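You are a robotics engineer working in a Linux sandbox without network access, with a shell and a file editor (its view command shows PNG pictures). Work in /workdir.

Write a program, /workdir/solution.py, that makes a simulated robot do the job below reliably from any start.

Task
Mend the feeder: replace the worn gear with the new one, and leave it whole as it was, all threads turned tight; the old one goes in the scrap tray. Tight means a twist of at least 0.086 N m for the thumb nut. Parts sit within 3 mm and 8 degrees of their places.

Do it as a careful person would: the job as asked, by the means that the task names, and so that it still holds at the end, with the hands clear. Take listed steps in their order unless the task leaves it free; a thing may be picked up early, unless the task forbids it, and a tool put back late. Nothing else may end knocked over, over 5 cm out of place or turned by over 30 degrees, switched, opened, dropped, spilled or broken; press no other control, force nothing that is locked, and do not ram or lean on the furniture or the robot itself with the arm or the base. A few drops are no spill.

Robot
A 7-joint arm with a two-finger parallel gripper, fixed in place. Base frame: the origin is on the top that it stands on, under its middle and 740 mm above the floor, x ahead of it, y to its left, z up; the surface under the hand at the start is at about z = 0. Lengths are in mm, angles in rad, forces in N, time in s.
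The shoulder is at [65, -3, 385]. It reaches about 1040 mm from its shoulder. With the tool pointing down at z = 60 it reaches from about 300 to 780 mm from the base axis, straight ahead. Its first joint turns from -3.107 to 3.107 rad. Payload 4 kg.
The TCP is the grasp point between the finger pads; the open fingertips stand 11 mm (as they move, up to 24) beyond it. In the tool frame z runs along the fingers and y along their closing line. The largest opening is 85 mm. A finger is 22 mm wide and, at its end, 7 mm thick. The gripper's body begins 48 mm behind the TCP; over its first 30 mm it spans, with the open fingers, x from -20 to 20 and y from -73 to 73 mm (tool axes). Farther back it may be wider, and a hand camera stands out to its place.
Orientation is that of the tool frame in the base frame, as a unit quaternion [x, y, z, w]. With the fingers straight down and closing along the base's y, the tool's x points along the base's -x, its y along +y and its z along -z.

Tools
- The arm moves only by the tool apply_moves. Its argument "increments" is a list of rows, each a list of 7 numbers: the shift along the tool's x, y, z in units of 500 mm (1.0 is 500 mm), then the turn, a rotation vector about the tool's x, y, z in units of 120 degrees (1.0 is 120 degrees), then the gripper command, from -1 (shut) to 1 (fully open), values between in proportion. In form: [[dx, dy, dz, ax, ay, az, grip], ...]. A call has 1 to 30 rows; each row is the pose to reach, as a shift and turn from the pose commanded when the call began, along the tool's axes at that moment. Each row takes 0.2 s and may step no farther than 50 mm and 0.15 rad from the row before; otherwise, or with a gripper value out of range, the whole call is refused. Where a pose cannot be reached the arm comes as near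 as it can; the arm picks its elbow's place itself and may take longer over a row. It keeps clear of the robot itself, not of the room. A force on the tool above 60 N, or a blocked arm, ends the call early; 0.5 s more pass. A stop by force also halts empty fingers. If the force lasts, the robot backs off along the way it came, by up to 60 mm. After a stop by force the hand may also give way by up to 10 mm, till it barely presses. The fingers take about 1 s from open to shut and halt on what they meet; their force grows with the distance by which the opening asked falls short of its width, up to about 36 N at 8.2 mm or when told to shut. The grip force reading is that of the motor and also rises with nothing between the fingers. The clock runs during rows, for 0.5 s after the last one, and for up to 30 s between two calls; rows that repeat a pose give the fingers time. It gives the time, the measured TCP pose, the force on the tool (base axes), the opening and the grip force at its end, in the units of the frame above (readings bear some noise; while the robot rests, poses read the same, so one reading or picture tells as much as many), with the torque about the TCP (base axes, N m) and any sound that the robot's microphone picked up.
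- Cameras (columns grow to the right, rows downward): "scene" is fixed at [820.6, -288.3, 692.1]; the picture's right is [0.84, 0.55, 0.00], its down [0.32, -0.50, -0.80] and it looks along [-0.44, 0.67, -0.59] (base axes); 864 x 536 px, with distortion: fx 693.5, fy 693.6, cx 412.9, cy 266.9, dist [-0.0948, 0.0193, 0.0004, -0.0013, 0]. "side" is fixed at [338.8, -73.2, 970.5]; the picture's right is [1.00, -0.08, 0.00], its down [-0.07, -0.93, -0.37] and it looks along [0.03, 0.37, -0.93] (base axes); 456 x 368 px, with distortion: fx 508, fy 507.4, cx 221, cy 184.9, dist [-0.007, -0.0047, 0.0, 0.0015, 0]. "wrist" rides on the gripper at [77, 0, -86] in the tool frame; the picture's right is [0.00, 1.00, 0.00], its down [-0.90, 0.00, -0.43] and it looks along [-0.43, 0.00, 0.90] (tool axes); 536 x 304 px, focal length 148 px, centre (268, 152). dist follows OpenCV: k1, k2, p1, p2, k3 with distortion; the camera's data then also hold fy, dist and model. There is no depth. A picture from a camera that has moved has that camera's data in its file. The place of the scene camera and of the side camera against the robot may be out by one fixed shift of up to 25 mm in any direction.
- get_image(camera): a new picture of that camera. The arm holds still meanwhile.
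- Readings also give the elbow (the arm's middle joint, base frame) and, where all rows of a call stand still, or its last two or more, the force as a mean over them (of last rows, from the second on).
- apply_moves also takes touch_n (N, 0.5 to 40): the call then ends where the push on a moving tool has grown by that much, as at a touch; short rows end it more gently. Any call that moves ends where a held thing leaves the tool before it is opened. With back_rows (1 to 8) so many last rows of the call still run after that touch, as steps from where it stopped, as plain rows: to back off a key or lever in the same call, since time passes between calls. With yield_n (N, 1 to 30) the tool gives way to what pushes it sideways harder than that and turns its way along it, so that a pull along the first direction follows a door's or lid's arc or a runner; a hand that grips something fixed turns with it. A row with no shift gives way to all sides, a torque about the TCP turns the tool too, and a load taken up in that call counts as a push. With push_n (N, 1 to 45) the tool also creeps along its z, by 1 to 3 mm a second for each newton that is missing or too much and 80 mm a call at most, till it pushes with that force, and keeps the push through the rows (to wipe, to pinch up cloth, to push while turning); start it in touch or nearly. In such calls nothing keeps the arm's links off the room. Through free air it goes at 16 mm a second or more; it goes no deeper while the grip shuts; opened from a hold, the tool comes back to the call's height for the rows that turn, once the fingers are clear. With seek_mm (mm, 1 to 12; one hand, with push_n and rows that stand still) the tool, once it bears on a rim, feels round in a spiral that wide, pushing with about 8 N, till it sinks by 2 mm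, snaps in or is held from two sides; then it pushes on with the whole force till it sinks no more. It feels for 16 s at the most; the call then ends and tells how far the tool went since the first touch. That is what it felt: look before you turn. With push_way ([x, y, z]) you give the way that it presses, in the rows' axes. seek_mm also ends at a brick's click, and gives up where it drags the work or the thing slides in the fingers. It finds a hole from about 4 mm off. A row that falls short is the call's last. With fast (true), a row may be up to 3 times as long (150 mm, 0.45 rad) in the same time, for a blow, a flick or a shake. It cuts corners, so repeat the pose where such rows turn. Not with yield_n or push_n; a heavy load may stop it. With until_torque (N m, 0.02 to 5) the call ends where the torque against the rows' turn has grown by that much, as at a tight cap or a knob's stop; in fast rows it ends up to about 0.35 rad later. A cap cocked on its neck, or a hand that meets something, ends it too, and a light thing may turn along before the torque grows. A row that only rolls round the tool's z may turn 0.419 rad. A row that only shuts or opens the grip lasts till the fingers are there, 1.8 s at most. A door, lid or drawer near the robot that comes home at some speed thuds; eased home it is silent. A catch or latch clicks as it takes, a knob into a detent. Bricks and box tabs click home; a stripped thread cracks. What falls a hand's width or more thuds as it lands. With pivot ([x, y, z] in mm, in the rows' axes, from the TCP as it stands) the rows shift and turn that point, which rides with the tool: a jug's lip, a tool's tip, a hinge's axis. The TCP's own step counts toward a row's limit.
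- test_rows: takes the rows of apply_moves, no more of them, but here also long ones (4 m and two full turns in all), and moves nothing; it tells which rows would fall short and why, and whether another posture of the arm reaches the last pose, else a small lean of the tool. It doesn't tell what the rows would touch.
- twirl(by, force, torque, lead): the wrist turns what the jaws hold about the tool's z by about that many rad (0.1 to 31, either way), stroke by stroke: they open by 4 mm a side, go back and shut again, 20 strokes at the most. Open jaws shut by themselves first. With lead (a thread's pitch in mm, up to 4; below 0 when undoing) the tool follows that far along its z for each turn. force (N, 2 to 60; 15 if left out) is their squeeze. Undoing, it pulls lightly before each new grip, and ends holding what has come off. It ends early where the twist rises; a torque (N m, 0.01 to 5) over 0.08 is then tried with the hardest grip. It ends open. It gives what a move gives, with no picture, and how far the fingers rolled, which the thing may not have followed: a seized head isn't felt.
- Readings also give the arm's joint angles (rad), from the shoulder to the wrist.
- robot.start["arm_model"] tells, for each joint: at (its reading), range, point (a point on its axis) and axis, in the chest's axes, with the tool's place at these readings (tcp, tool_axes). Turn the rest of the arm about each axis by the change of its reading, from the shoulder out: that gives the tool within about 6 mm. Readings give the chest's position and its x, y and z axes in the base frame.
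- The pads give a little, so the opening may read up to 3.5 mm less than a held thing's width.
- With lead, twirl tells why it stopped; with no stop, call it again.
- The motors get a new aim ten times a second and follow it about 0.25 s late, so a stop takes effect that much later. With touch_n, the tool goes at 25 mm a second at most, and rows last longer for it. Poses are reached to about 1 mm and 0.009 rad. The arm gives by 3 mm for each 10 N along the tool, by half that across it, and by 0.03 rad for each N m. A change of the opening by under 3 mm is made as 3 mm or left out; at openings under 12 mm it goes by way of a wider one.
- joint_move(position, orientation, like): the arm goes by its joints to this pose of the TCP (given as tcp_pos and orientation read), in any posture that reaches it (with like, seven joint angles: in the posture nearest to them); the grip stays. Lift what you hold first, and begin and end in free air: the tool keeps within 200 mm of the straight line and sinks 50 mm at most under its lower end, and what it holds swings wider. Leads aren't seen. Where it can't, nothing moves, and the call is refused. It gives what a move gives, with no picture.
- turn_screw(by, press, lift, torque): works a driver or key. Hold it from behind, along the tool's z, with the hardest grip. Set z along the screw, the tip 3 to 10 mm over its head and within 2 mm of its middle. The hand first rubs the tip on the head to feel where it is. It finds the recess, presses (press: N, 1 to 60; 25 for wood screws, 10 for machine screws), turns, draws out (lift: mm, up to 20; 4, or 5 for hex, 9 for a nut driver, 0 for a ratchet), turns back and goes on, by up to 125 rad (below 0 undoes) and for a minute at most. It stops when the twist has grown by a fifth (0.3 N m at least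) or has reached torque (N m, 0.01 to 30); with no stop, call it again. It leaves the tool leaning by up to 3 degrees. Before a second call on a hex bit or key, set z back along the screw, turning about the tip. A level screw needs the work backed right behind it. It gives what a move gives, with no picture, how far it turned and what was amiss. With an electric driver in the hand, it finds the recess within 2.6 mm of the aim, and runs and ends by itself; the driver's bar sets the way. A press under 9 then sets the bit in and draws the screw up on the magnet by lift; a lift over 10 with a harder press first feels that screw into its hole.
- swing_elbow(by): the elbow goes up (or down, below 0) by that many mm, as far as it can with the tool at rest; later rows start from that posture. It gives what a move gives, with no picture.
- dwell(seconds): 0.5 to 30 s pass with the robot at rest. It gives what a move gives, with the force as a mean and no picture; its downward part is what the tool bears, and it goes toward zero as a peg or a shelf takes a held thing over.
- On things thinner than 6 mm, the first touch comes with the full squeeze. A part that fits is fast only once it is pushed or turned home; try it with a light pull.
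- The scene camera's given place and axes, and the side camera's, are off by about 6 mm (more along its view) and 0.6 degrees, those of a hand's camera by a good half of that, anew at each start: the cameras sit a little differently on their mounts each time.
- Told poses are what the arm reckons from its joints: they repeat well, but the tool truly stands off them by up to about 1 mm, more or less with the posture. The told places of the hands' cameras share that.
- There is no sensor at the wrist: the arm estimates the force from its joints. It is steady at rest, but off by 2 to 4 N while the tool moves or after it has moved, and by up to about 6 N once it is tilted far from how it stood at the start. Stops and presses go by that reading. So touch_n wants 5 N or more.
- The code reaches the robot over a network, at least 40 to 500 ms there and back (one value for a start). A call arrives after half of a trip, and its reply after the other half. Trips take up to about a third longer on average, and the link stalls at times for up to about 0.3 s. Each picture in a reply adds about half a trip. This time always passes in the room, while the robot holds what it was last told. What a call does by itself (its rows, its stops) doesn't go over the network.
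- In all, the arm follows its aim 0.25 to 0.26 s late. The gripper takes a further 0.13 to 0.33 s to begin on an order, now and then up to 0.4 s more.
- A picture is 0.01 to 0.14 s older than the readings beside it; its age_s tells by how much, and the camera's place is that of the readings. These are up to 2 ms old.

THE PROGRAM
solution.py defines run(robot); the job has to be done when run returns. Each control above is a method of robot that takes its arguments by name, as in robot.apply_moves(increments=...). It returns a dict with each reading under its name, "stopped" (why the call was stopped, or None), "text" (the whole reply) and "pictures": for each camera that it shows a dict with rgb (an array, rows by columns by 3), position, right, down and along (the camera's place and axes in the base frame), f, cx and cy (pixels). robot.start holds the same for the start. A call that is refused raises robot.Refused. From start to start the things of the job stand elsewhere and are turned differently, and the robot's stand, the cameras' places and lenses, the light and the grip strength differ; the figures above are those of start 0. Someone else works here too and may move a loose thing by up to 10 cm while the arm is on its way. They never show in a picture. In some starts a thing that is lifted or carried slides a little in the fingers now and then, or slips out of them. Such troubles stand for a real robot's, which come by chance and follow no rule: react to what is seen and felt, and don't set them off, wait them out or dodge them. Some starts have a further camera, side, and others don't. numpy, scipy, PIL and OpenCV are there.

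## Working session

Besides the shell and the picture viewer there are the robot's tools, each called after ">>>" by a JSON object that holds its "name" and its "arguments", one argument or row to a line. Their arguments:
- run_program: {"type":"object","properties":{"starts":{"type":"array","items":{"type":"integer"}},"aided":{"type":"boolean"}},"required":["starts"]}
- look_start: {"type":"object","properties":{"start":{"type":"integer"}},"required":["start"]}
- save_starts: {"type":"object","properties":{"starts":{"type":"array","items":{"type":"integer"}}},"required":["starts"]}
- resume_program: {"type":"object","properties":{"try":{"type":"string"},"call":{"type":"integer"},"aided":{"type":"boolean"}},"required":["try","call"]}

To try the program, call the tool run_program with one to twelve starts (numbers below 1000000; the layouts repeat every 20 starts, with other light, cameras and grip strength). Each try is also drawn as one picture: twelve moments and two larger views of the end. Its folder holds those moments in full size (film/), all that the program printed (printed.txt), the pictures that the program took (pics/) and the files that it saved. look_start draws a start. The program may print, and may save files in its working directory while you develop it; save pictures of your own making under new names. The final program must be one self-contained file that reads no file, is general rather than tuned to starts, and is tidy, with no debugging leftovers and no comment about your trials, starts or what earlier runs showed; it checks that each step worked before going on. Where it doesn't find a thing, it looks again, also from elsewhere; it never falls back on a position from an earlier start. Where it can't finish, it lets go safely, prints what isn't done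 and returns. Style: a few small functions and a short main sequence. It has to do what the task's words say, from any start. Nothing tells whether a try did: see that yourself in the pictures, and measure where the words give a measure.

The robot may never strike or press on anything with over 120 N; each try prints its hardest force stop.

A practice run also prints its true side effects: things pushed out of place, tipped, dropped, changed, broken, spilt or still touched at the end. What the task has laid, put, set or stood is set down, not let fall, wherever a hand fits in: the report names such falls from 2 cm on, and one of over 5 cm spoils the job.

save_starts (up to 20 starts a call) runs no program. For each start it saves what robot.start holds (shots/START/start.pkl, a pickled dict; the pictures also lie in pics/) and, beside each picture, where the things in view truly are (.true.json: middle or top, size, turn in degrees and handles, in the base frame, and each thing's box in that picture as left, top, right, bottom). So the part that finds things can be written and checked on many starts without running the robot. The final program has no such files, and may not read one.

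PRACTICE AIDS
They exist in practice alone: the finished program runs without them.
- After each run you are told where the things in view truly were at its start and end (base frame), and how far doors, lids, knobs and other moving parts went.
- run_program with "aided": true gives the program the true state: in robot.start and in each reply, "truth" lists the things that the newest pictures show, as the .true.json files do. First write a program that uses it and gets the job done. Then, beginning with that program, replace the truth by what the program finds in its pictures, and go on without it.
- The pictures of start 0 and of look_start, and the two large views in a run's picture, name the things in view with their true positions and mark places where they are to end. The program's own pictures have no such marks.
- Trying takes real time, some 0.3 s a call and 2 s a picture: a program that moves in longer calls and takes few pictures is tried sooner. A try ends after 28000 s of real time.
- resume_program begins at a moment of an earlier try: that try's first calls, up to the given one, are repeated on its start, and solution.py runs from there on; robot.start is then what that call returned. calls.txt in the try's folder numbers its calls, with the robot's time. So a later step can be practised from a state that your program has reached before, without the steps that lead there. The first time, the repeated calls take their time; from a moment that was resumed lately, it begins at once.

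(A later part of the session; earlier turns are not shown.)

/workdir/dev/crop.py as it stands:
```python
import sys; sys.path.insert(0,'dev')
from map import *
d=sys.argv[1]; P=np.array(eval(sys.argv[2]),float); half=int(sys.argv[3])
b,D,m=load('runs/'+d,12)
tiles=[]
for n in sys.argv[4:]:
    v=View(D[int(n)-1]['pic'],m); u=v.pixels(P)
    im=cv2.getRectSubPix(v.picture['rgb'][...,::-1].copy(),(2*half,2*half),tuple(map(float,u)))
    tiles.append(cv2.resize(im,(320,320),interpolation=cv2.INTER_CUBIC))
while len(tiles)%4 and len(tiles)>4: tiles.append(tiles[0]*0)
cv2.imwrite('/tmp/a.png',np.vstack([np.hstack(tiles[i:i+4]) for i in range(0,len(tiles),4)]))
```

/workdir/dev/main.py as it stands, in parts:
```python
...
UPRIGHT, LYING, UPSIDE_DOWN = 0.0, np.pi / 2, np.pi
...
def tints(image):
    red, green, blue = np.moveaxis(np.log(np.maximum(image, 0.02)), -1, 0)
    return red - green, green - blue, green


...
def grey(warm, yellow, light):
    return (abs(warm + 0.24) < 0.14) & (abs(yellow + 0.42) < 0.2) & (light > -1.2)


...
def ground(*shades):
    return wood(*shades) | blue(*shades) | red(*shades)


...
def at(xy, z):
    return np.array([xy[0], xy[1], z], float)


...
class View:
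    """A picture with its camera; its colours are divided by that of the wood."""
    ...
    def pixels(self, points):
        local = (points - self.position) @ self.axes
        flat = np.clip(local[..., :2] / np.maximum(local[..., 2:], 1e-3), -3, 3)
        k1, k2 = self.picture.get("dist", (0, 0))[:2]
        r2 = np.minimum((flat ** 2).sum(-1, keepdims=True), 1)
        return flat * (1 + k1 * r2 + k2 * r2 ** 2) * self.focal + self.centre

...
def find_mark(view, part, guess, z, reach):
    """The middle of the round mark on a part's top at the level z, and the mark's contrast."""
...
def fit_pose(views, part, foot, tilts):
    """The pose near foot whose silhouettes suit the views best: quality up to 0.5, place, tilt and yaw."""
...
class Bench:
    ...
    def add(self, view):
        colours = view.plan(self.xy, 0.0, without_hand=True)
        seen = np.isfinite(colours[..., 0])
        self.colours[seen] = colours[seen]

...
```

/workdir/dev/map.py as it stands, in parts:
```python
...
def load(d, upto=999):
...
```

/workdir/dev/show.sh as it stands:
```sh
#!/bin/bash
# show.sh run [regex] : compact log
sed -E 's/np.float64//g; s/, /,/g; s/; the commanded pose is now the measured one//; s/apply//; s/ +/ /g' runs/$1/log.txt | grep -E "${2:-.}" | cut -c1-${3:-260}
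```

>>> {"name": "run_program", "arguments": {
  "starts": [20,21,24,25,27,31,34,35,36,38],
  "aided": true
}}

```text
start 20: the program ran to its end; ended at 824 s after 524 calls; force stops 0; side effects: none; picture: runs/029_start20/film.png
truly, at the start (base frame, mm): new gear middle [573.0, 242.0, 8.0], turned 66.0 degrees; cooling fan middle [460.0, 300.0, 81.0], turned 0.0 degrees; thumb nut middle [476.0, 315.0, 98.0], turned 0.0 degrees; thumb nut middle [445.0, 284.0, 98.0], turned 0.0 degrees; scrap tray top [625.0, 380.0, 4.0], turned 165.0 degrees; leaflet middle [252.0, 514.0, 133.0], turned -6.0 degrees; scrap tray middle [625.0, 380.0, 13.0], turned 165.0 degrees
truly, at the end (base frame, mm): new gear middle [573.0, 242.0, 8.0], turned 66.0 degrees; cooling fan middle [460.0, 300.0, 81.0], turned 0.0 degrees; thumb nut middle [615.0, 551.0, 9.0], turned -33.0 degrees; thumb nut middle [445.0, 284.0, 98.0], turned 9.0 degrees; scrap tray top [625.0, 380.0, 4.0], turned 165.0 degrees; scrap tray middle [625.0, 380.0, 13.0], turned 165.0 degrees; leaflet middle [252.0, 514.0, 133.0], turned -6.0 degrees
Again: the first nut is not in the fingers.
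Again: the first nut was not found.
Again: the first nut was not found.
Again: the first nut was not found.
Again: the first nut was not found.
Again: the first nut was not found.
Again: the first nut was not found.
Again: the first nut was not found.
Stopped: too many mishaps with the first nut. Not done: remove the first nut, remove the second nut, remove the fan, scrap the worn gear, mount the new gear, mount the fan, mount the first nut, mount the second nut
nutcheck [0.0] -> [9.0]

start 21: the program ran to its end; ended at 1228 s after 298 calls; force stops 0; side effects: none; picture: runs/029_start21/film.png
truly, at the start (base frame, mm): new gear middle [428.0, 386.0, 8.0], turned 64.0 degrees; cooling fan middle [410.0, 300.0, 81.0], turned 0.0 degrees; thumb nut middle [426.0, 315.0, 98.0], turned 0.0 degrees; thumb nut middle [395.0, 284.0, 98.0], turned 0.0 degrees; worn gear middle [410.0, 300.0, 59.0], turned 0.0 degrees; scrap tray top [522.0, 399.0, 4.0], turned -162.0 degrees; scrap tray middle [522.0, 399.0, 13.0], turned -162.0 degrees
truly, at the end (base frame, mm): new gear middle [410.0, 300.0, 59.0], turned -94.0 degrees; cooling fan middle [411.0, 300.0, 80.0], turned 0.0 degrees; thumb nut middle [426.0, 315.0, 98.0], turned 156.0 degrees; thumb nut middle [395.0, 284.0, 98.0], turned 160.0 degrees; worn gear middle [523.0, 399.0, 12.0], turned 15.0 degrees; scrap tray top [522.0, 399.0, 4.0], turned -162.0 degrees; scrap tray middle [522.0, 399.0, 13.0], turned -162.0 degrees; leaflet middle [310.0, 579.0, 133.0], turned 0.0 degrees
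Again: the new gear is not in the fingers.
Again: the new gear is not in the fingers.
Again: the fan is not in the fingers.
The feeder is mended.
nutcheck [160.0, 153.0] -> [156.0, 160.0]

start 24: the program ran to its end; ended at 1348 s after 295 calls; force stops 0; side effects: none; picture: runs/029_start24/film.png
truly, at the start (base frame, mm): new gear middle [654.0, 258.0, 8.0], turned 81.0 degrees; cooling fan middle [510.0, 300.0, 81.0], turned 0.0 degrees; thumb nut middle [526.0, 315.0, 98.0], turned 0.0 degrees; thumb nut middle [495.0, 284.0, 98.0], turned 0.0 degrees; scrap tray top [651.0, 393.0, 4.0], turned 122.0 degrees
truly, at the end (base frame, mm): new gear middle [510.0, 300.0, 59.0], turned 0.0 degrees; cooling fan middle [510.0, 300.0, 80.0], turned 0.0 degrees; thumb nut middle [526.0, 315.0, 98.0], turned 171.0 degrees; thumb nut middle [495.0, 284.0, 98.0], turned 173.0 degrees; worn gear middle [651.0, 392.0, 12.0], turned 90.0 degrees; scrap tray top [651.0, 393.0, 4.0], turned 122.0 degrees; scrap tray middle [651.0, 393.0, 13.0], turned 122.0 degrees; leaflet middle [330.0, 554.0, 133.0], turned 3.0 degrees
Again: the first nut is not in the fingers.
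Again: the first nut is not in the fingers.
Again: the fan is not in the fingers.
The feeder is mended.
nutcheck [180.0, 176.0] -> [171.0, 173.0]

start 25: the program ran to its end; ended at 1276 s after 235 calls; force stops 0; side effects: none; picture: runs/029_start25/film.png
truly, at the start (base frame, mm): new gear middle [734.0, 272.0, 8.0], turned 114.0 degrees; cooling fan middle [460.0, 250.0, 81.0], turned 0.0 degrees; thumb nut middle [476.0, 265.0, 98.0], turned 0.0 degrees; thumb nut middle [445.0, 234.0, 98.0], turned 0.0 degrees; scrap tray top [523.0, 141.0, 4.0], turned 107.0 degrees; leaflet middle [471.0, 472.0, 133.0], turned 12.0 degrees; scrap tray middle [523.0, 141.0, 13.0], turned 107.0 degrees
truly, at the end (base frame, mm): new gear middle [460.0, 250.0, 59.0], turned 92.0 degrees; cooling fan middle [460.0, 250.0, 80.0], turned 1.0 degrees; thumb nut middle [476.0, 265.0, 98.0], turned -98.0 degrees; thumb nut middle [445.0, 234.0, 98.0], turned -136.0 degrees; worn gear middle [524.0, 140.0, 12.0], turned -75.0 degrees; scrap tray top [523.0, 141.0, 4.0], turned 107.0 degrees; scrap tray middle [523.0, 141.0, 13.0], turned 107.0 degrees; leaflet middle [471.0, 472.0, 133.0], turned 12.0 degrees
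Again: the first nut is not in the fingers.
Again: the first nut is not in the fingers.
Again: the first nut is not in the fingers.
The feeder is mended.
nutcheck [-98.0, -143.0] -> [-98.0, -136.0]

start 27: the program ran to its end; ended at 1173 s after 250 calls; force stops 0; side effects: none; picture: runs/029_start27/film.png
truly, at the start (base frame, mm): new gear middle [603.0, 181.0, 8.0], turned -64.0 degrees; cooling fan middle [510.0, 250.0, 81.0], turned 0.0 degrees; thumb nut middle [526.0, 265.0, 98.0], turned 0.0 degrees; thumb nut middle [495.0, 234.0, 98.0], turned 0.0 degrees; scrap tray top [662.0, 346.0, 4.0], turned 82.0 degrees
truly, at the end (base frame, mm): new gear middle [510.0, 250.0, 59.0], turned -108.0 degrees; cooling fan middle [510.0, 250.0, 80.0], turned 0.0 degrees; thumb nut middle [526.0, 265.0, 98.0], turned 173.0 degrees; thumb nut middle [495.0, 234.0, 98.0], turned 114.0 degrees; worn gear middle [662.0, 345.0, 12.0], turned -30.0 degrees; scrap tray top [662.0, 346.0, 4.0], turned 82.0 degrees; scrap tray middle [662.0, 346.0, 13.0], turned 82.0 degrees; leaflet middle [339.0, 475.0, 133.0], turned 7.0 degrees
Again: the second nut is not in the fingers.
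Again: the fan is not in the fingers.
Again: the fan is not in the fingers.
The feeder is mended.
nutcheck [170.0, 115.0] -> [173.0, 114.0]

start 31: the program ran to its end; ended at 1228 s after 661 calls; force stops 0; side effects: none; picture: runs/029_start31/film.png
truly, at the start (base frame, mm): new gear middle [704.0, 30.0, 8.0], turned 78.0 degrees; cooling fan middle [510.0, -100.0, 81.0], turned 0.0 degrees; thumb nut middle [525.0, -85.0, 98.0], turned 0.0 degrees; thumb nut middle [494.0, -116.0, 98.0], turned 0.0 degrees; worn gear middle [510.0, -100.0, 59.0], turned 0.0 degrees; scrap tray top [611.0, -206.0, 4.0], turned -89.0 degrees; leaflet middle [448.0, 119.0, 133.0], turned 2.0 degrees
truly, at the end (base frame, mm): new gear middle [704.0, 30.0, 8.0], turned 78.0 degrees; cooling fan middle [510.0, -100.0, 81.0], turned 0.0 degrees; thumb nut middle [486.0, -232.0, 7.0], turned -168.0 degrees; thumb nut middle [349.0, -180.0, 9.0], turned -9.0 degrees; worn gear middle [510.0, -100.0, 59.0], turned 0.0 degrees; scrap tray top [611.0, -206.0, 4.0], turned -89.0 degrees
Again: the first nut is not in the fingers.
Again: the second nut is not in the fingers.
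Again: the second nut was not found.
Again: the second nut was not found.
Again: the second nut was not found.
Again: the second nut was not found.
Again: the second nut was not found.
Again: the second nut was not found.
Again: the second nut was not found.
Stopped: too many mishaps with the second nut. Not done: remove the second nut, remove the fan, scrap the worn gear, mount the new gear, mount the fan, mount the first nut, mount the second nut
nutcheck [] -> []

start 34: the program ran to its end; ended at 897 s after 341 calls; force stops 0; side effects: none; picture: runs/029_start34/film.png
truly, at the start (base frame, mm): new gear middle [207.0, 248.0, 8.0], turned -166.0 degrees; cooling fan middle [310.0, 250.0, 81.0], turned 0.0 degrees; thumb nut middle [326.0, 265.0, 98.0], turned 0.0 degrees; thumb nut middle [295.0, 234.0, 98.0], turned 0.0 degrees; worn gear middle [310.0, 250.0, 59.0], turned 0.0 degrees; scrap tray top [500.0, 355.0, 4.0], turned 0.0 degrees; scrap tray middle [500.0, 355.0, 13.0], turned 0.0 degrees; leaflet middle [227.0, 525.0, 133.0], turned 1.0 degrees
truly, at the end (base frame, mm): new gear middle [310.0, 250.0, 59.0], turned 30.0 degrees; cooling fan middle [310.0, 249.0, 81.0], turned 180.0 degrees; thumb nut middle [341.0, 191.0, 9.0], turned -164.0 degrees; thumb nut middle [412.0, 178.0, 7.0], turned 105.0 degrees; worn gear middle [501.0, 355.0, 12.0], turned -45.0 degrees; scrap tray top [500.0, 355.0, 4.0], turned 0.0 degrees; scrap tray middle [500.0, 355.0, 13.0], turned 0.0 degrees; leaflet middle [227.0, 525.0, 133.0], turned 1.0 degrees
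Again: the first nut is not in the fingers.
Again: the worn gear is not in the fingers.
Again: the arm falls short.
Again: the arm falls short.
Again: row 1 steps farther than a row can; nothing moved.
Again: the arm falls short.
Again: row 1 steps farther than a row can; nothing moved.
Again: the arm falls short.
Again: row 1 steps farther than a row can; nothing moved.
Again: the arm falls short.
Stopped: too many mishaps with the first nut. Not done: mount the first nut, mount the second nut
nutcheck [] -> []

start 35: the program ran to its end; ended at 723 s after 454 calls; force stops 0; side effects: none; picture: runs/029_start35/film.png
truly, at the start (base frame, mm): new gear middle [492.0, 353.0, 8.0], turned 31.0 degrees; cooling fan middle [460.0, 250.0, 81.0], turned 0.0 degrees; thumb nut middle [476.0, 265.0, 98.0], turned 0.0 degrees; thumb nut middle [445.0, 234.0, 98.0], turned 0.0 degrees; worn gear middle [460.0, 250.0, 59.0], turned 0.0 degrees; scrap tray top [650.0, 355.0, 4.0], turned 0.0 degrees; leaflet middle [342.0, 511.0, 133.0], turned -4.0 degrees; scrap tray middle [650.0, 355.0, 13.0], turned 0.0 degrees
truly, at the end (base frame, mm): new gear middle [492.0, 353.0, 8.0], turned 31.0 degrees; cooling fan middle [460.0, 250.0, 81.0], turned 0.0 degrees; thumb nut middle [401.0, 401.0, 9.0], turned 180.0 degrees; thumb nut middle [445.0, 234.0, 98.0], turned 4.0 degrees; worn gear middle [460.0, 250.0, 59.0], turned 0.0 degrees; scrap tray top [650.0, 355.0, 4.0], turned 0.0 degrees; scrap tray middle [650.0, 355.0, 13.0], turned 0.0 degrees; leaflet middle [342.0, 511.0, 133.0], turned -4.0 degrees
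Again: the first nut is not in the fingers.
Again: the first nut was not found.
Again: the first nut was not found.
Again: the first nut was not found.
Again: the first nut was not found.
Again: the first nut was not found.
Again: the first nut was not found.
Again: the first nut was not found.
Stopped: too many mishaps with the first nut. Not done: remove the first nut, remove the second nut, remove the fan, scrap the worn gear, mount the new gear, mount the fan, mount the first nut, mount the second nut
nutcheck [0.0] -> [4.0]

start 36: the program ran to its end; ended at 1104 s after 216 calls; force stops 0; side effects: none; picture: runs/029_start36/film.png
truly, at the start (base frame, mm): new gear middle [666.0, -166.0, 8.0], turned -27.0 degrees; cooling fan middle [573.0, -148.0, 81.0], turned -45.0 degrees; thumb nut middle [595.0, -148.0, 98.0], turned -45.0 degrees; thumb nut middle [551.0, -148.0, 98.0], turned -45.0 degrees; worn gear middle [573.0, -148.0, 59.0], turned -45.0 degrees; scrap tray top [551.0, -282.0, 4.0], turned 35.0 degrees; leaflet middle [648.0, 53.0, 133.0], turned -51.0 degrees
truly, at the end (base frame, mm): new gear middle [573.0, -148.0, 59.0], turned 63.0 degrees; cooling fan middle [573.0, -148.0, 80.0], turned -45.0 degrees; thumb nut middle [595.0, -148.0, 98.0], turned 119.0 degrees; thumb nut middle [551.0, -148.0, 98.0], turned 116.0 degrees; worn gear middle [551.0, -282.0, 12.0], turned -120.0 degrees; scrap tray top [552.0, -282.0, 4.0], turned 35.0 degrees; scrap tray middle [552.0, -282.0, 13.0], turned 35.0 degrees; leaflet middle [648.0, 53.0, 133.0], turned -51.0 degrees
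Again: the second nut is not in the fingers.
Again: the fan is not in the fingers.
The feeder is mended.
nutcheck [123.0, 121.0] -> [119.0, 116.0]

start 38: the program ran to its end; ended at 1432 s after 236 calls; force stops 0; side effects: none; picture: runs/029_start38/film.png
truly, at the start (base frame, mm): new gear middle [291.0, 343.0, 8.0], turned -121.0 degrees; cooling fan middle [460.0, 300.0, 81.0], turned 0.0 degrees; thumb nut middle [476.0, 315.0, 98.0], turned 0.0 degrees; thumb nut middle [445.0, 284.0, 98.0], turned 0.0 degrees; scrap tray top [441.0, 194.0, 4.0], turned 174.0 degrees; scrap tray middle [441.0, 194.0, 13.0], turned 174.0 degrees
truly, at the end (base frame, mm): new gear middle [460.0, 300.0, 59.0], turned -122.0 degrees; cooling fan middle [460.0, 300.0, 80.0], turned 0.0 degrees; thumb nut middle [476.0, 315.0, 98.0], turned -128.0 degrees; thumb nut middle [445.0, 284.0, 98.0], turned 69.0 degrees; worn gear middle [441.0, 195.0, 12.0], turned -1.0 degrees; scrap tray top [441.0, 194.0, 4.0], turned 174.0 degrees; scrap tray middle [441.0, 194.0, 13.0], turned 174.0 degrees; leaflet middle [360.0, 503.0, 133.0], turned -1.0 degrees
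Again: the second nut is not in the fingers.
Again: the fan is not in the fingers.
Again: the worn gear is not in the fingers.
The feeder is mended.
nutcheck [-108.0, 70.0] -> [-128.0, 69.0]
```

```bash
cd /workdir; python3 dev/sum.py runs/029_* | cut -c1-420; dev/show.sh 029_start34 '.' 210 | awk '/# pose first nut/{n++} n>=2' | grep -vE '# mark' | sed -E "s/\('(cool|new|worn|scra)'[^)]*\) ?//g" | awk '/falls short/{k++} k<3' | tail -32
```

```text
20:  DROP:remove <<first nut is not >> c0.1 <<first nut was not found>> c0.1 <<first nut was not found>> c0.1 <<first nut was not found>> c0.1 |fir[-9,4,12]q0.04 <<first nut was not found>> c0.1 <<first nut was not found>> c0.1 <<first nut was not found>> c0.1 <<first nut was not found>>
21:  |new.46 DROP:mount <<new gear is not >> |new[90,75,90]q0.47 |new.46 DROP:mount <<new gear is not >> |new[85,71,85]q0.44 |new.47=0.7>-0.3(0.2) c0.7 |fan.32 DROP:mount <<fan is not >> c0.0 |fan[-883,-491,-766]q-0.26 |fan[-884,-488,-771]q-0.26 |fan[633,265,264]q0.27 |fan.31=-0.1>-0.2(-0.5) c0.9 |fir.49=-0.5>-0.5 T38 c1.0 |sec.49=0.1>0.1 T38 c1.0
24:  DROP:remove <<first nut is not >> c0.7 DROP:remove <<first nut is not >> |fir[113,113,128]q0.38 |fir[107,108,124]q0.37 TUMBLE |fir[89,110,94]q0.38 TUMBLE |fir[135,114,104]q0.37 DROP:put_by <<fan is not >> |fan[749,320,372]q0.30 |new.48=0.6>0.5(0.1) c0.9 |fan.35=19.9>-0.1(-0.2) c0.9 |fir.48=-0.8>-0.8 T37 c1.0 |sec.47=-0.2>-0.2 T37 c1.0
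25:  DROP:remove <<first nut is not >> c0.7 DROP:remove <<first nut is not >> c0.8 DROP:remove <<first nut is not >> c1.0 |new.44=0.3>0.1(-0.4) c0.9 |fan.36=20.2>0.8(-1.0) c0.9 |fir.47=-0.3>-0.3 T37 c1.0 |sec.48=4.0>-0.3 T38 c1.0
27:  DROP:remove <<second nut is not >> |sec[142,119,110]q0.39 |new.47=15.5>0.0(0.5) c0.8 |fan.34 DROP:mount <<fan is not >> |fan[721,277,208]q0.29 |fan.30 DROP:mount <<fan is not >> |fan[736,291,223]q0.30 |fan.30=19.7>-0.4(0.1) c1.0 |fir.48=-0.4>-0.4 T37 c1.0 |sec.48=-0.6>-0.6 T38 c1.0
31:  DROP:remove <<first nut is not >> |fir[134,106,98]q0.37 DROP:remove <<second nut is not >> |sec[87,80,67]q0.24 |sec[87,81,69]q0.24 <<second nut was not found>> |sec[93,89,74]q0.26 |sec[91,86,73]q0.25 <<second nut was not found>> |sec[92,85,72]q0.26 |sec[91,84,71]q0.25 <<second nut was not found>> |sec[92,88,76]q0.26 <<second nut was not found>> |sec[87,79,66]q0.24 |sec[84,78,67]q0.23 <<second nut was not found>>
34:  DROP:remove <<first nut is not >> |fir[81,78,79]q0.24 DROP:look_closely <<worn gear is not >> |wor[44,25,44]q0.23 |new.42=0.5>0.4(0.1) c0.8 |fan.34=0.0>-0.1(-0.2) c0.9 |fir.40 |fir.38 <<arm falls short>> c0.0 |fir[73,72,73]q0.22 <<arm falls short>> c0.0 |fir[84,83,80]q0.24 |fir.40 <<1 steps farther than a row can; nothing moved>> c0.0 |fir[83,80,80]q0.24 <<arm falls short>> c0.0 |fir[82,80,79]q0.24 |fir.39 <<1 s
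35:  DROP:remove <<first nut is not >> c0.1 |fir[102,99,99]q0.31 <<first nut was not found>> c0.1 <<first nut was not found>> c0.1 <<first nut was not found>> c0.1 <<first nut was not found>> c0.0 <<first nut was not found>> c0.1 <<first nut was not found>> c0.1 <<first nut was not found>>
36:  SLIP <<second nut is not >> |sec[142,123,113]q0.40 DROP:remove <<fan is not >> |fan[761,302,246]q0.31 |new.41=-0.3>-0.3(-0.1) c0.9 |fan.35=0.0>-0.3(-0.5) c1.0 |fir.48=-0.4>-0.4 T38 c1.0 |sec.49=-0.2>-0.2 T38 c1.0
38:  DROP:remove <<second nut is not >> c1.0 DROP:remove <<fan is not >> |fan[693,253,196]q0.28 DROP:scrap <<worn gear is not >> c0.9 |new.48=0.1>0.1(0.2) c0.6 |fan.32=0.0>0.0(-0.1) c1.0 |fir.46=-0.2>-0.2 T37 c1.0 |sec.47=-0.9>-0.9 T38 c1.0
 # pose first nut [84,83,80] 0.244 [341.87 190.74 0. ] 0.0 0.0
237 4 travel<look_down<look_closely t742 p[367.1,117.7,149.1] y109.3 tl[-0. 0.2] F[1.1,2.1,-0.6] Tz0.08 w85.1/0 j3 1.7 j7 -0.2 
238 2 travel<look_down<look_closely t743 p[367.7,118.2,109.9] y109.4 tl[-0.1 -0.1] F[1.4,1.3,-0.4] Tz0.12 w85.1/0 j3 1.6 j7 -0.2 
239 v053 look_down<look_closely<inspect ('thum',341,191,9,-164,90) ('thum',412,178,7,105,0) 
 # pose first nut [114] 0.403 [341.73 190.38 0. ] 0.0 0.0
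240 2 travel<pick_up<mount t744 p[367.5,118.1,150.4] y109.3 tl[0.2 0. ] F[0.8,0.3,-1.8] Tz-0.13 w37.3/1 j3 1.7 j7 -0.2 
241 24 travel<pick_up<mount t750 p[343.5,183.5,149.7] y-46.7 tl[-0.1 0.2] F[-0.2,0.6,0.7] Tz0.03 w33.6/0 j3 2.1 j7 -3.1 
 MORE {'out of reach,approached as far as the arm can': 'row 24 (row 24: joint 6,7 at its end (1 is at the shoulder); short by 4.0 mm and 0.122 rad)'}
_moves travel<pick_up<mount REFUSED row 1 steps farther than a row can; nothing moved
 # AGAIN row 1 steps farther than a row can; nothing moved
242 1 let_go<settle t751 p[343.5,183.5,149.7] y-46.7 tl[-0.1 0.2] F[-0.2,0.6,0.8] Tz0.04 w39.6/0 j3 2.1 j7 -3.1 
243 1 let_go<settle t752 p[343.2,183.4,155.0] y-46.6 tl[-0.1 0.2] F[0.8,1.1,-0.3] Tz-0.06 w39.6/0 j3 2.1 j7 -3.1 
244 1 settle t752 p[343.2,183.5,154.9] y-46.7 tl[-0.1 0.2] F[0.8,1.2,-0.4] Tz-0.07 w39.6/0 j3 2.1 j7 -3.1 
245 11 unwind<settle t755 p[343.1,183.6,155.5] y28.2 tl[0. 0.] F[0.8,2.8,-0.6] Tz0.13 w39.6/0 j3 1.8 j7 -1.8 
246 swing0 raise_elbow<unwind<settle t759 p[343.5,183.6,155.5] y28.2 tl[0.1 0.1] F[1.0,1.5,0.1] Tz-0.02 w39.6/0 j3 0.3 j7 -2.9 {'by': 300} 
247 3 travel<look_down<look_closely t761 p[242.4,212.9,150.3] y28.1 tl[0.2 0.1] F[1.8,0.8,-0.7] Tz0.11 w39.6/0 j3 0.5 j7 -2.8 
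248 v054 look_down<look_closely<on_seat ('thum',341,191,9,-164,90) ('thum',412,178,7,105,0) 
 # covers first nut 0.031
249 5 travel<look_down<look_closely t762 p[300.7,125.2,109.9] y58.2 tl[-0.1 -0.2] F[0.2,1.3,-0.9] Tz0.16 w39.6/0 j3 0.1 j7 -2.1 
250 v055 look_down<look_closely<inspect ('thum',341,191,9,-164,90) ('thum',412,178,7,105,0) 
251 2 travel<side_views<inspect t764 p[300.8,124.9,149.6] y58.2 tl[-0.2 -0.1] F[0.9,1.8,-2.0] Tz0.07 w84.9/0 j3 0.3 j7 -2.1 
252 8 travel<side_views<inspect t766 p[321.1,251.1,149.9] y109.0 tl[-0.1 -0.2] F[2.1,0.3,-2.3] Tz0.02 w84.9/0 j3 0.4 j7 -1.6 
253 v056 side_views<inspect<locate ('thum',341,191,9,-164,90) ('thum',412,178,7,105,0) 
254 24 travel<side_views<inspect t772 p[382.7,139.9,149.5] y-51.0 tl[0.2 0.2] F[-0.5,1.4,-1.7] Tz0.02 w84.9/0 j3 1.9 j7 -3.1 
255 v057 side_views<inspect<locate ('thum',341,191,9,-164,90) ('thum',412,178,7,105,0) 
 # pose first nut [83,80,80] 0.24 [342.16 190.56 0. ] 0.0 0.0
256 4 travel<look_down<look_closely t774 p[366.4,158.1,150.3] y-50.9 tl[0.2 0.2] F[-0.1,0.8,-1.2] Tz0.16 w84.9/0 j3 2.1 j7 -3.1 
 MORE {'out of reach,approached as far as the arm can': 'row 1 (row 1: joint 6,7 at its end (1 is at the shoulder); short by 11.0 mm and 0.0 rad)'}
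257 swing0 raise_elbow<travel<look_down t775 p[366.4,158.2,150.5] y-51.0 tl[0.1 0.3] F[0.0,0.8,-1.3] Tz0.16 w84.9/0 j3 2.1 j7 -3.1 {'by': 300} 
 MORE {'out of reach,approached as far as the arm can': 'row 1'}
258 3 travel<look_down<look_closely t776 p[363.4,161.0,150.3] y-50.9 tl[0.1 0.3] F[0.9,1.4,-1.6] Tz0.13 w84.9/0 j3 2.1 j7 -3.1 
 MORE {'out of reach,approached as far as the arm can': 'row 1 (row 1: joint 6,7 at its end (1 is at the shoulder); short by 35.0 mm and 0.0 rad)'}
```

```bash
cd /workdir && dev/show.sh 029_start34 '.' 150 | awk '/^1(7[0-9]|8[0-9]|9[0-9]) |^2[0-3][0-9] /{f=1} f' | grep -vE '# mark|covers' | sed -E "s/\('(cool|new|worn|scra)'[^)]*\) ?//g; s/ tl\[[^]]*\]//; s/ F\[[^]]*\]//; s/ Tz[-0-9.]+//" | awk '/# pose first nut/{n++} n>=1' | head -42; python3 - <<'EOF'
import pickle,glob
for n in (44,46,47,48,49,50,51,52,53,54,55):
    x=pickle.load(open(f'/workdir/runs/029_start34/v{n:03d}.pkl','rb')); print(n,x['state']['joint angles'],x['state']['elbow'])
x=pickle.load(open('/workdir/shots/14/start.pkl','rb')); print(x['arm_model']['range'])
EOF
```

```text
 # pose first nut [113] 0.402 [341.73 190.05 0. ] 0.0 0.0
177 1 travel<look_down<look_closely t660 p[342.2,113.6,110.9] y89.8 w25.5/0 j3 0.9 j7 -0.7 
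178 v034 look_down<look_closely<inspect ('thum',341,191,9,-164,90) ('thum',412,178,7,105,0) ('worn',
 # pose first nut [106] 0.376 [342.17 190.4 0. ] 0.0 0.0
179 1 travel<look_down<look_closely t661 p[342.2,113.4,150.0] y89.9 w25.5/0 j3 1.0 j7 -0.9 
180 3 travel<look_down<look_closely t662 p[341.1,113.6,230.1] y89.9 w25.5/0 j3 1.3 j7 -1.2 
181 v035 look_down<look_closely<looks_round ('thum',341,191,9,-164,90) ('thum',412,178,7,105,0) ('wo
182 4 travel<look_down<look_closely t664 p[323.9,219.3,150.8] y89.9 w25.5/0 j3 1.0 j7 -1.3 
183 v036 look_down<look_closely<inspect ('thum',341,191,9,-164,90) ('thum',412,178,7,105,0) ('worn',
184 5 travel<look_down<look_closely t667 p[323.1,219.1,318.9] y89.9 w25.5/0 j3 1.5 j7 -1.6 
185 15 travel<look_down<look_closely t670 p[685.7,-233.3,317.1] y90.0 w25.5/0 j3 1.0 j7 -1.0 
186 v037 look_down<look_closely<inspect ('thum',341,191,9,-164,90) ('thum',412,178,7,105,0) ('worn',
187 1 survey<looks_round<locate t671 p[685.7,-233.5,316.3] y90.0 w25.5/0 j3 1.0 j7 -1.0 
188 15 survey<looks_round<locate t675 p[318.8,195.6,300.3] y98.9 w25.5/0 j3 1.5 j7 -1.4 
189 v038 survey<looks_round<locate ('thum',341,191,9,-164,90) ('thum',412,178,7,105,0) ('worn',501,3
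190 9 survey<looks_round<locate t678 p[267.1,216.4,299.9] y38.9 w25.5/0 j3 2.0 j7 -2.0 
191 v039 survey<looks_round<locate ('thum',341,191,9,-164,90) ('thum',412,178,7,105,0) ('worn',501,3
192 9 survey<looks_round<locate t680 p[259.4,270.1,300.1] y-21.4 w25.5/0 j3 2.2 j7 -3.1 
193 v040 survey<looks_round<locate ('thum',341,191,9,-164,90) ('thum',412,178,7,105,0) ('worn',501,3
194 4 travel<look_down<look_closely t682 p[257.6,241.5,149.8] y-21.3 w25.5/0 j3 1.9 j7 -2.9 
195 v041 look_down<look_closely<inspect ('thum',341,191,9,-164,90) ('thum',412,178,7,105,0) ('worn',
196 2 travel<look_down<look_closely t683 p[214.5,241.2,150.1] y-21.3 w25.5/0 j3 1.9 j7 -3.0 
197 2 travel<look_down<look_closely t684 p[214.7,241.3,109.9] y-21.3 w25.5/0 j3 1.8 j7 -3.0 
198 v042 look_down<look_closely<inspect ('thum',341,191,9,-164,90) ('thum',412,178,7,105,0) ('worn',
199 2 travel<look_down<looks_round t685 p[215.1,241.7,150.7] y-21.3 w25.5/0 j3 1.9 j7 -3.0 
200 8 travel<look_down<looks_round t688 p[412.6,214.6,230.6] y27.5 w25.5/0 j3 1.8 j7 -2.1 
201 v043 look_down<looks_round<locate ('thum',341,191,9,-164,90) ('thum',412,178,7,105,0) ('worn',50
202 4 travel<look_down<looks_round t690 p[341.4,341.4,230.3] y44.8 w25.5/0 j3 1.8 j7 -2.2 
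203 v044 look_down<looks_round<locate ('thum',341,191,9,-164,90) ('thum',412,178,7,105,0) ('worn',50
204 4 travel<look_down<looks_round t694 p[204.6,331.0,230.4] y58.9 w25.5/0 j3 0.8 j7 -2.8 
 MORE {'out of reach,approached as far as the arm can': "row 4 (row 4: the arm would meet the robot's body; short by 17.0 mm and 0.035 rad)"}
205 swing0 raise_elbow<travel<look_down t695 p[204.8,331.1,230.3] y58.8 w25.5/0 j3 0.7 j7 -2.8 {'by': 300} 
 MORE {'out of reach,approached as far as the arm can': 'row 1'}
206 1 travel<look_down<looks_round t696 p[203.9,331.5,230.0] y58.8 w25.5/0 j3 0.7 j7 -2.8 
 MORE {'out of reach,approached as far as the arm can': "row 1 (row 1: the arm would meet the robot's body; short by 17.0 mm and 0.035 rad)"}
 # AGAIN the arm falls short
207 1 let_go<settle t697 p[203.9,331.5,230.0] y58.8 w31.5/0 j3 0.7 j7 -2.8 
208 1 let_go<settle t699 p[203.7,331.4,234.8] y58.8 w31.5/0 j3 0.5 j7 -3.0 
209 1 settle t699 p[203.8,331.7,235.1] y58.8 w31.5/0 j3 0.5 j7 -3.0 
210 1 unwind<settle t700 p[203.9,331.3,234.8] y58.3 w31.5/0 j3 0.5 j7 -3.0 
211 5 travel<look_down<look_closely t702 p[270.0,185.2,150.5] y58.3 w31.5/0 j3 0.5 j7 -2.2 
212 v045 look_down<look_closely<on_seat ('thum',341,191,9,-164,90) ('thum',412,178,7,105,0) ('worn',
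44 [1.67, 1.251, 1.773, 1.812, 1.934, -1.679, -2.164] [33.1, 400.9, 511.1]
46 [0.621, 0.602, 0.195, 2.436, 2.356, -0.159, -1.803] [257.9, 134.9, 730.8]
47 [1.047, 0.581, 0.389, 2.128, 2.71, -0.511, -1.569] [182.0, 199.2, 735.0]
48 [1.239, 1.552, 1.899, 2.18, 1.778, -1.82, -3.063] [210.1, 393.1, 386.8]
49 [1.41, 0.541, 0.684, 2.388, 2.318, -0.452, -2.801] [101.9, 216.0, 743.0]
50 [0.934, 0.618, 0.368, 2.457, 2.014, -0.23, -2.283] [211.1, 194.0, 726.9]
51 [1.244, 1.531, 1.88, 2.189, 1.782, -1.792, -3.063] [207.9, 393.9, 394.8]
52 [1.623, 1.318, 1.67, 2.154, 1.836, -1.515, -0.695] [51.0, 408.9, 483.8]
53 [1.23, 1.344, 1.564, 2.276, 1.742, -1.421, -0.201] [209.0, 384.1, 473.0]
54 [1.234, 0.496, 0.489, 2.396, 2.484, -0.37, -2.822] [133.1, 189.0, 754.1]
55 [0.572, 0.6, 0.126, 2.435, 2.592, -0.133, -2.051] [263.0, 125.1, 732.0]
[[-3.05433, 3.05433], [-2.19911, 2.19911], [-3.05433, 3.05433], [0.03491, 2.53073], [-3.05433, 3.05433], [-2.04204, 2.04204], [-3.05433, 3.05433]]
```

```bash
cd /workdir && for s in 31 34 35; do dev/show.sh 029_start$s 'side_views|# pose|inspect' 130 | grep -E ' v0|# pose' | sed -E "s/\('(cool|new|worn|scra)'[^)]*\) ?//g" | awk '{print}' | head -$([ $s = 31 ] && echo 8 || echo 4) | tail -4; done; python3 dev/crop.py 029_start31 349,-180,9 22 19 20 21; cp /tmp/a.png /tmp/a1.png
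```

```text
 # pose first nut [134,106,98] 0.372 [ 486.06 -231.86 0. ] 0.0 0.0
 74 v017 look_down<look_closely<inspect ('thum',486,-232,7,-168,0) ('thum',349,-180
 76 v018 look_down<look_closely<inspect ('thum',486,-232,7,-168,0) ('thum',349,-180
 79 v019 side_views<inspect<locate ('thum',486,-232,7,-168,0) ('thum',349,-180,9,-9
 44 v012 look_down<look_closely<inspect ('thum',341,191,9,-164,90) ('thum',295,23
 46 v013 look_down<look_closely<inspect ('thum',341,191,9,-164,90) ('thum',295,23
 49 v014 side_views<inspect<locate ('thum',341,191,9,-164,90) ('thum',295,234,98,
 51 v015 side_views<inspect<locate ('thum',341,191,9,-164,90) ('thum',295,234,98,
 45 v013 look_down<look_closely<inspect ('thum',401,401,9,180,90) ('thum',445,234,9
 48 v014 look_down<look_closely<inspect ('thum',401,401,9,180,90) ('thum',445,234,9
 54 v016 look_down<look_closely<inspect ('thum',401,401,9,180,90) ('thum',445,234,9
 56 v017 look_down<look_closely<inspect ('thum',401,401,9,180,90) ('thum',445,234,9
```

```bash
cd /workdir && cat > dev/crop.py <<'EOF'
import sys; sys.path.insert(0,'dev')
from map import *
rows=[]
for a in sys.argv[2:]:
    d,P,ns=a.split(':'); P=np.array(eval(P),float); half=int(sys.argv[1])
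    b,D,m=load('runs/'+d,12); t1=[];t2=[]
    for n in ns.split(','):
        v=View(D[int(n)-1]['pic'],m); u=tuple(map(float,v.pixels(P)))
        im=cv2.getRectSubPix(v.picture['rgb'][...,::-1].copy(),(2*half,2*half),u)
        t1.append(cv2.resize(im,(200,200),interpolation=cv2.INTER_CUBIC))
        c=np.dstack([cv2.resize(cv2.getRectSubPix(v.image[...,k].astype(np.float32).copy(),(2*half,2*half),u),(200,200),interpolation=cv2.INTER_CUBIC) for k in range(3)])
        sh=tints(c); t2.append((np.dstack([grey(*sh),ground(*sh),~ground(*sh)&~grey(*sh)])*[255,90,255]).astype(np.uint8))
        print(d,n,round(np.linalg.norm(v.position-P)))
    rows.append(np.hstack(t1+t2))
cv2.imwrite('/tmp/a.png',np.vstack(rows))
EOF
python3 dev/crop.py 18 029_start31:349,-180,9:18,19,20 029_start34:341,191,9:13,14,15 029_start35:401,401,9:17,18,19 024_start11:477,-338,9:33,34,35 | xargs
```

```text
029_start31 18 189 029_start31 19 157 029_start31 20 158 029_start34 13 190 029_start34 14 273 029_start34 15 272 029_start35 17 190 029_start35 18 324 029_start35 19 440 024_start11 33 183 024_start11 34 154 024_start11 35 153
```

View /tmp/a.png

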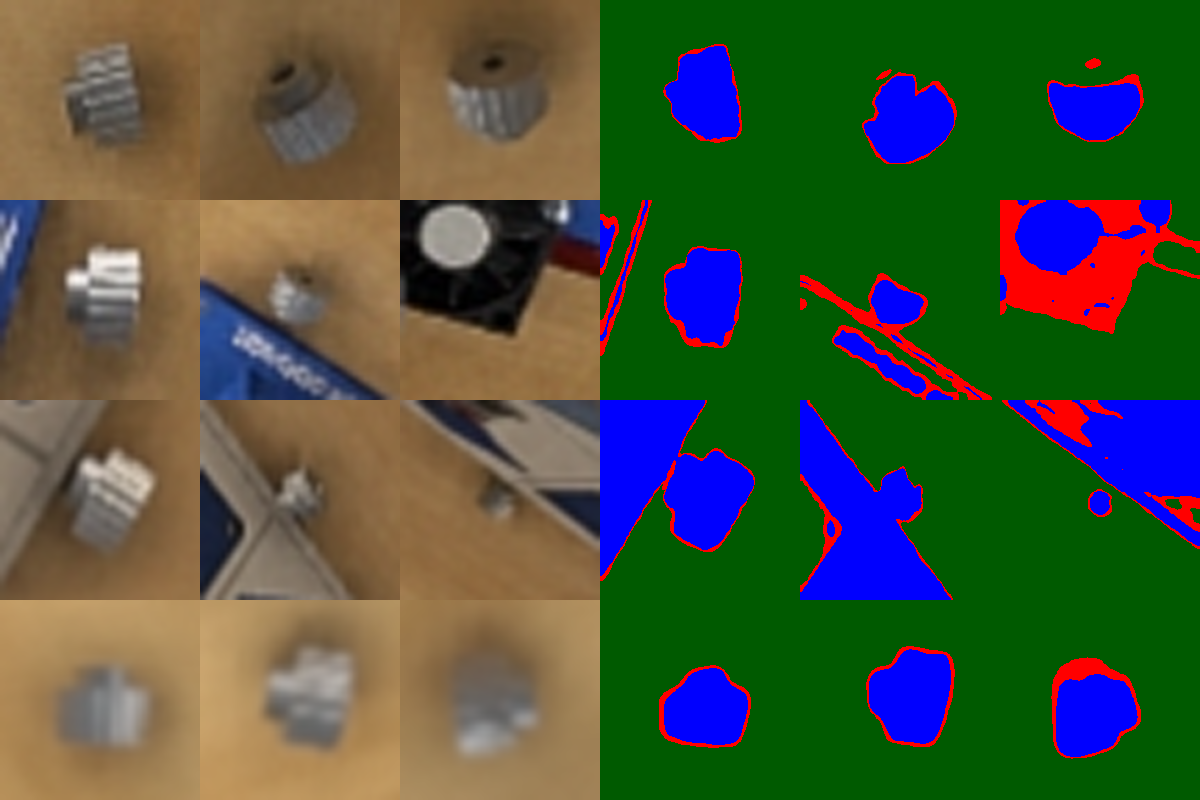

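```bash
cd /workdir && cat > dev/t19.py <<'EOF'
import sys,os; sys.path.insert(0,'dev')
from map import *
from multiprocessing import Pool
def job(d):
    out=[]
    try: b,D,m=load(d,12)
    except Exception as e: return out
    P={'new':b.parts[0],'wor':b.parts[1],'coo':b.parts[2],'thu':b.parts[3]}; seen=set()
    for n,x in enumerate(D):
        if 'inspect' not in x['who'] or not x['who'].startswith('look_down'): continue
        v=View(x['pic'],m)
        for t in x['truth'] or []:
            p=P.get(t['name'][:3])
            if not p or 'centre' not in t or t['centre'][2]>30 or np.linalg.norm(v.position[:2]-t['centre'][:2])>12: continue
            key=(t['name'],*t['centre'],t['tilt'],round(v.position[2]/20))
            if key in seen: continue
            seen.add(key)
            foot=at(t['centre'],t['foot_top_z'][0]); 
            c=find_mark(v,p,foot[:2],foot[2]+p.height,4)[1] if p.mark else 0
            F=[fit_pose([v],p,foot,(tl,)) for tl in (UPRIGHT,LYING,UPSIDE_DOWN)]
            out.append((t['name'][:3],int(t['tilt']),d[5:],n+1,round(v.position[2]),round(float(c),2),[round(float(f[0]),2) for f in F],round(np.linalg.norm(F[int(round(t['tilt']/90))][1][:2]-foot[:2]),1),round(np.degrees(F[1][3]))))
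    return out
if __name__=='__main__':
    R=sum(Pool(os.cpu_count()).map(job,[d for d in sorted(glob.glob('runs/02[1-9]_*')) if d[5:8] not in('026','027','028')]),[])
    pickle.dump(R,open('/tmp/R.pkl','wb'))
    for name in ('new','thu','coo','wor'):
        up=[r for r in R if r[0]==name and r[1]<20]
        c=np.array([r[5] for r in up]); q=np.array([r[6] for r in up])
        if up: print(name,'upright',len(up),'contrast',np.sort(c)[:6],'q',np.sort(q[:,0])[:4],'q0-q1',np.sort(q[:,0]-q[:,1])[[0,1,2,len(up)//2]].round(2) if len(up)>3 else q,'err',max(r[7] for r in up))
        for r in R:
            if r[0]==name and (r[1]>=20 or r[5]<0.3 and name!='wor'): print('   ',*r)
EOF
nproc; time python3 dev/t19.py
```

```text
2
new upright 43 contrast [0.19 0.23 0.25 0.27 0.27 0.36] q [-0.33  0.17  0.27  0.3 ] q0-q1 [0.06 0.13 0.25 0.3 ] err 1.6
    new 90 023_start13 49 196 0.12 [0.5, 0.45, 0.5] 1.0 80
    new 0 024_start11 16 319 0.19 [-0.33, -0.39, -0.33] 0.7 0
    new 90 025_start19 24 195 0.13 [0.36, 0.23, 0.36] 0.5 60
    new 90 025_start19 52 194 0.2 [0.5, 0.42, 0.5] 0.0 30
    new 90 025_start19 56 196 0.21 [0.5, 0.42, 0.5] 0.0 30
    new 0 025_start9 18 232 0.23 [0.17, 0.04, 0.17] 0.5 140
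    new 0 025_start9 26 232 0.27 [0.34, 0.04, 0.34] 0.7 120
    new 0 025_start9 30 232 0.25 [0.36, 0.07, 0.36] 0.5 90
    new 0 025_start9 42 233 0.27 [0.3, 0.03, 0.3] 1.1 0
thu upright 64 contrast [0.49 0.5  0.5  0.5  0.51 0.54] q [0.44 0.45 0.45 0.45] q0-q1 [0.   0.01 0.01 0.02] err 2.2
    thu 90 024_start1 23 192 0.06 [0.31, 0.41, 0.35] 0.5 190
    thu 180 024_start1 26 191 1.05 [0.43, 0.43, 0.46] 1.1 130
    thu 90 024_start1 29 192 0.09 [0.32, 0.42, 0.35] 0.7 10
    thu 90 024_start11 33 192 0.16 [0.31, 0.41, 0.34] 1.6 140
    thu 180 024_start11 36 192 0.62 [0.38, 0.39, 0.42] 0.0 150
    thu 90 024_start11 39 193 0.12 [0.32, 0.41, 0.35] 0.0 330
    thu 180 029_start24 20 196 1.79 [0.42, 0.41, 0.45] 0.7 140
    thu 90 029_start24 23 196 0.05 [0.34, 0.45, 0.37] 1.1 10
    thu 90 029_start31 18 198 0.23 [0.31, 0.43, 0.34] 0.7 260
    thu 90 029_start34 13 199 0.26 [0.41, 0.47, 0.42] 1.0 280
    thu 90 029_start35 17 199 0.05 [0.43, 0.5, 0.44] 1.1 270
coo upright 40 contrast [0.99 1.   1.02 1.02 1.05 1.05] q [0.28 0.28 0.28 0.29] q0-q1 [0.01 0.01 0.03 0.08] err 2.2
    coo 90 024_start1 43 191 0.08 [-0.05, 0.39, -0.01] 1.6 180
    coo 90 024_start1 49 191 0.12 [-0.06, 0.36, -0.02] 1.1 0
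wor upright 2 contrast [0. 0.] q [0.25 0.31] q0-q1 [[0.31 0.02 0.31]
 [0.25 0.01 0.25]] err 1.8
real	0m35.528s
user	1m7.304s
sys	0m1.067s
```

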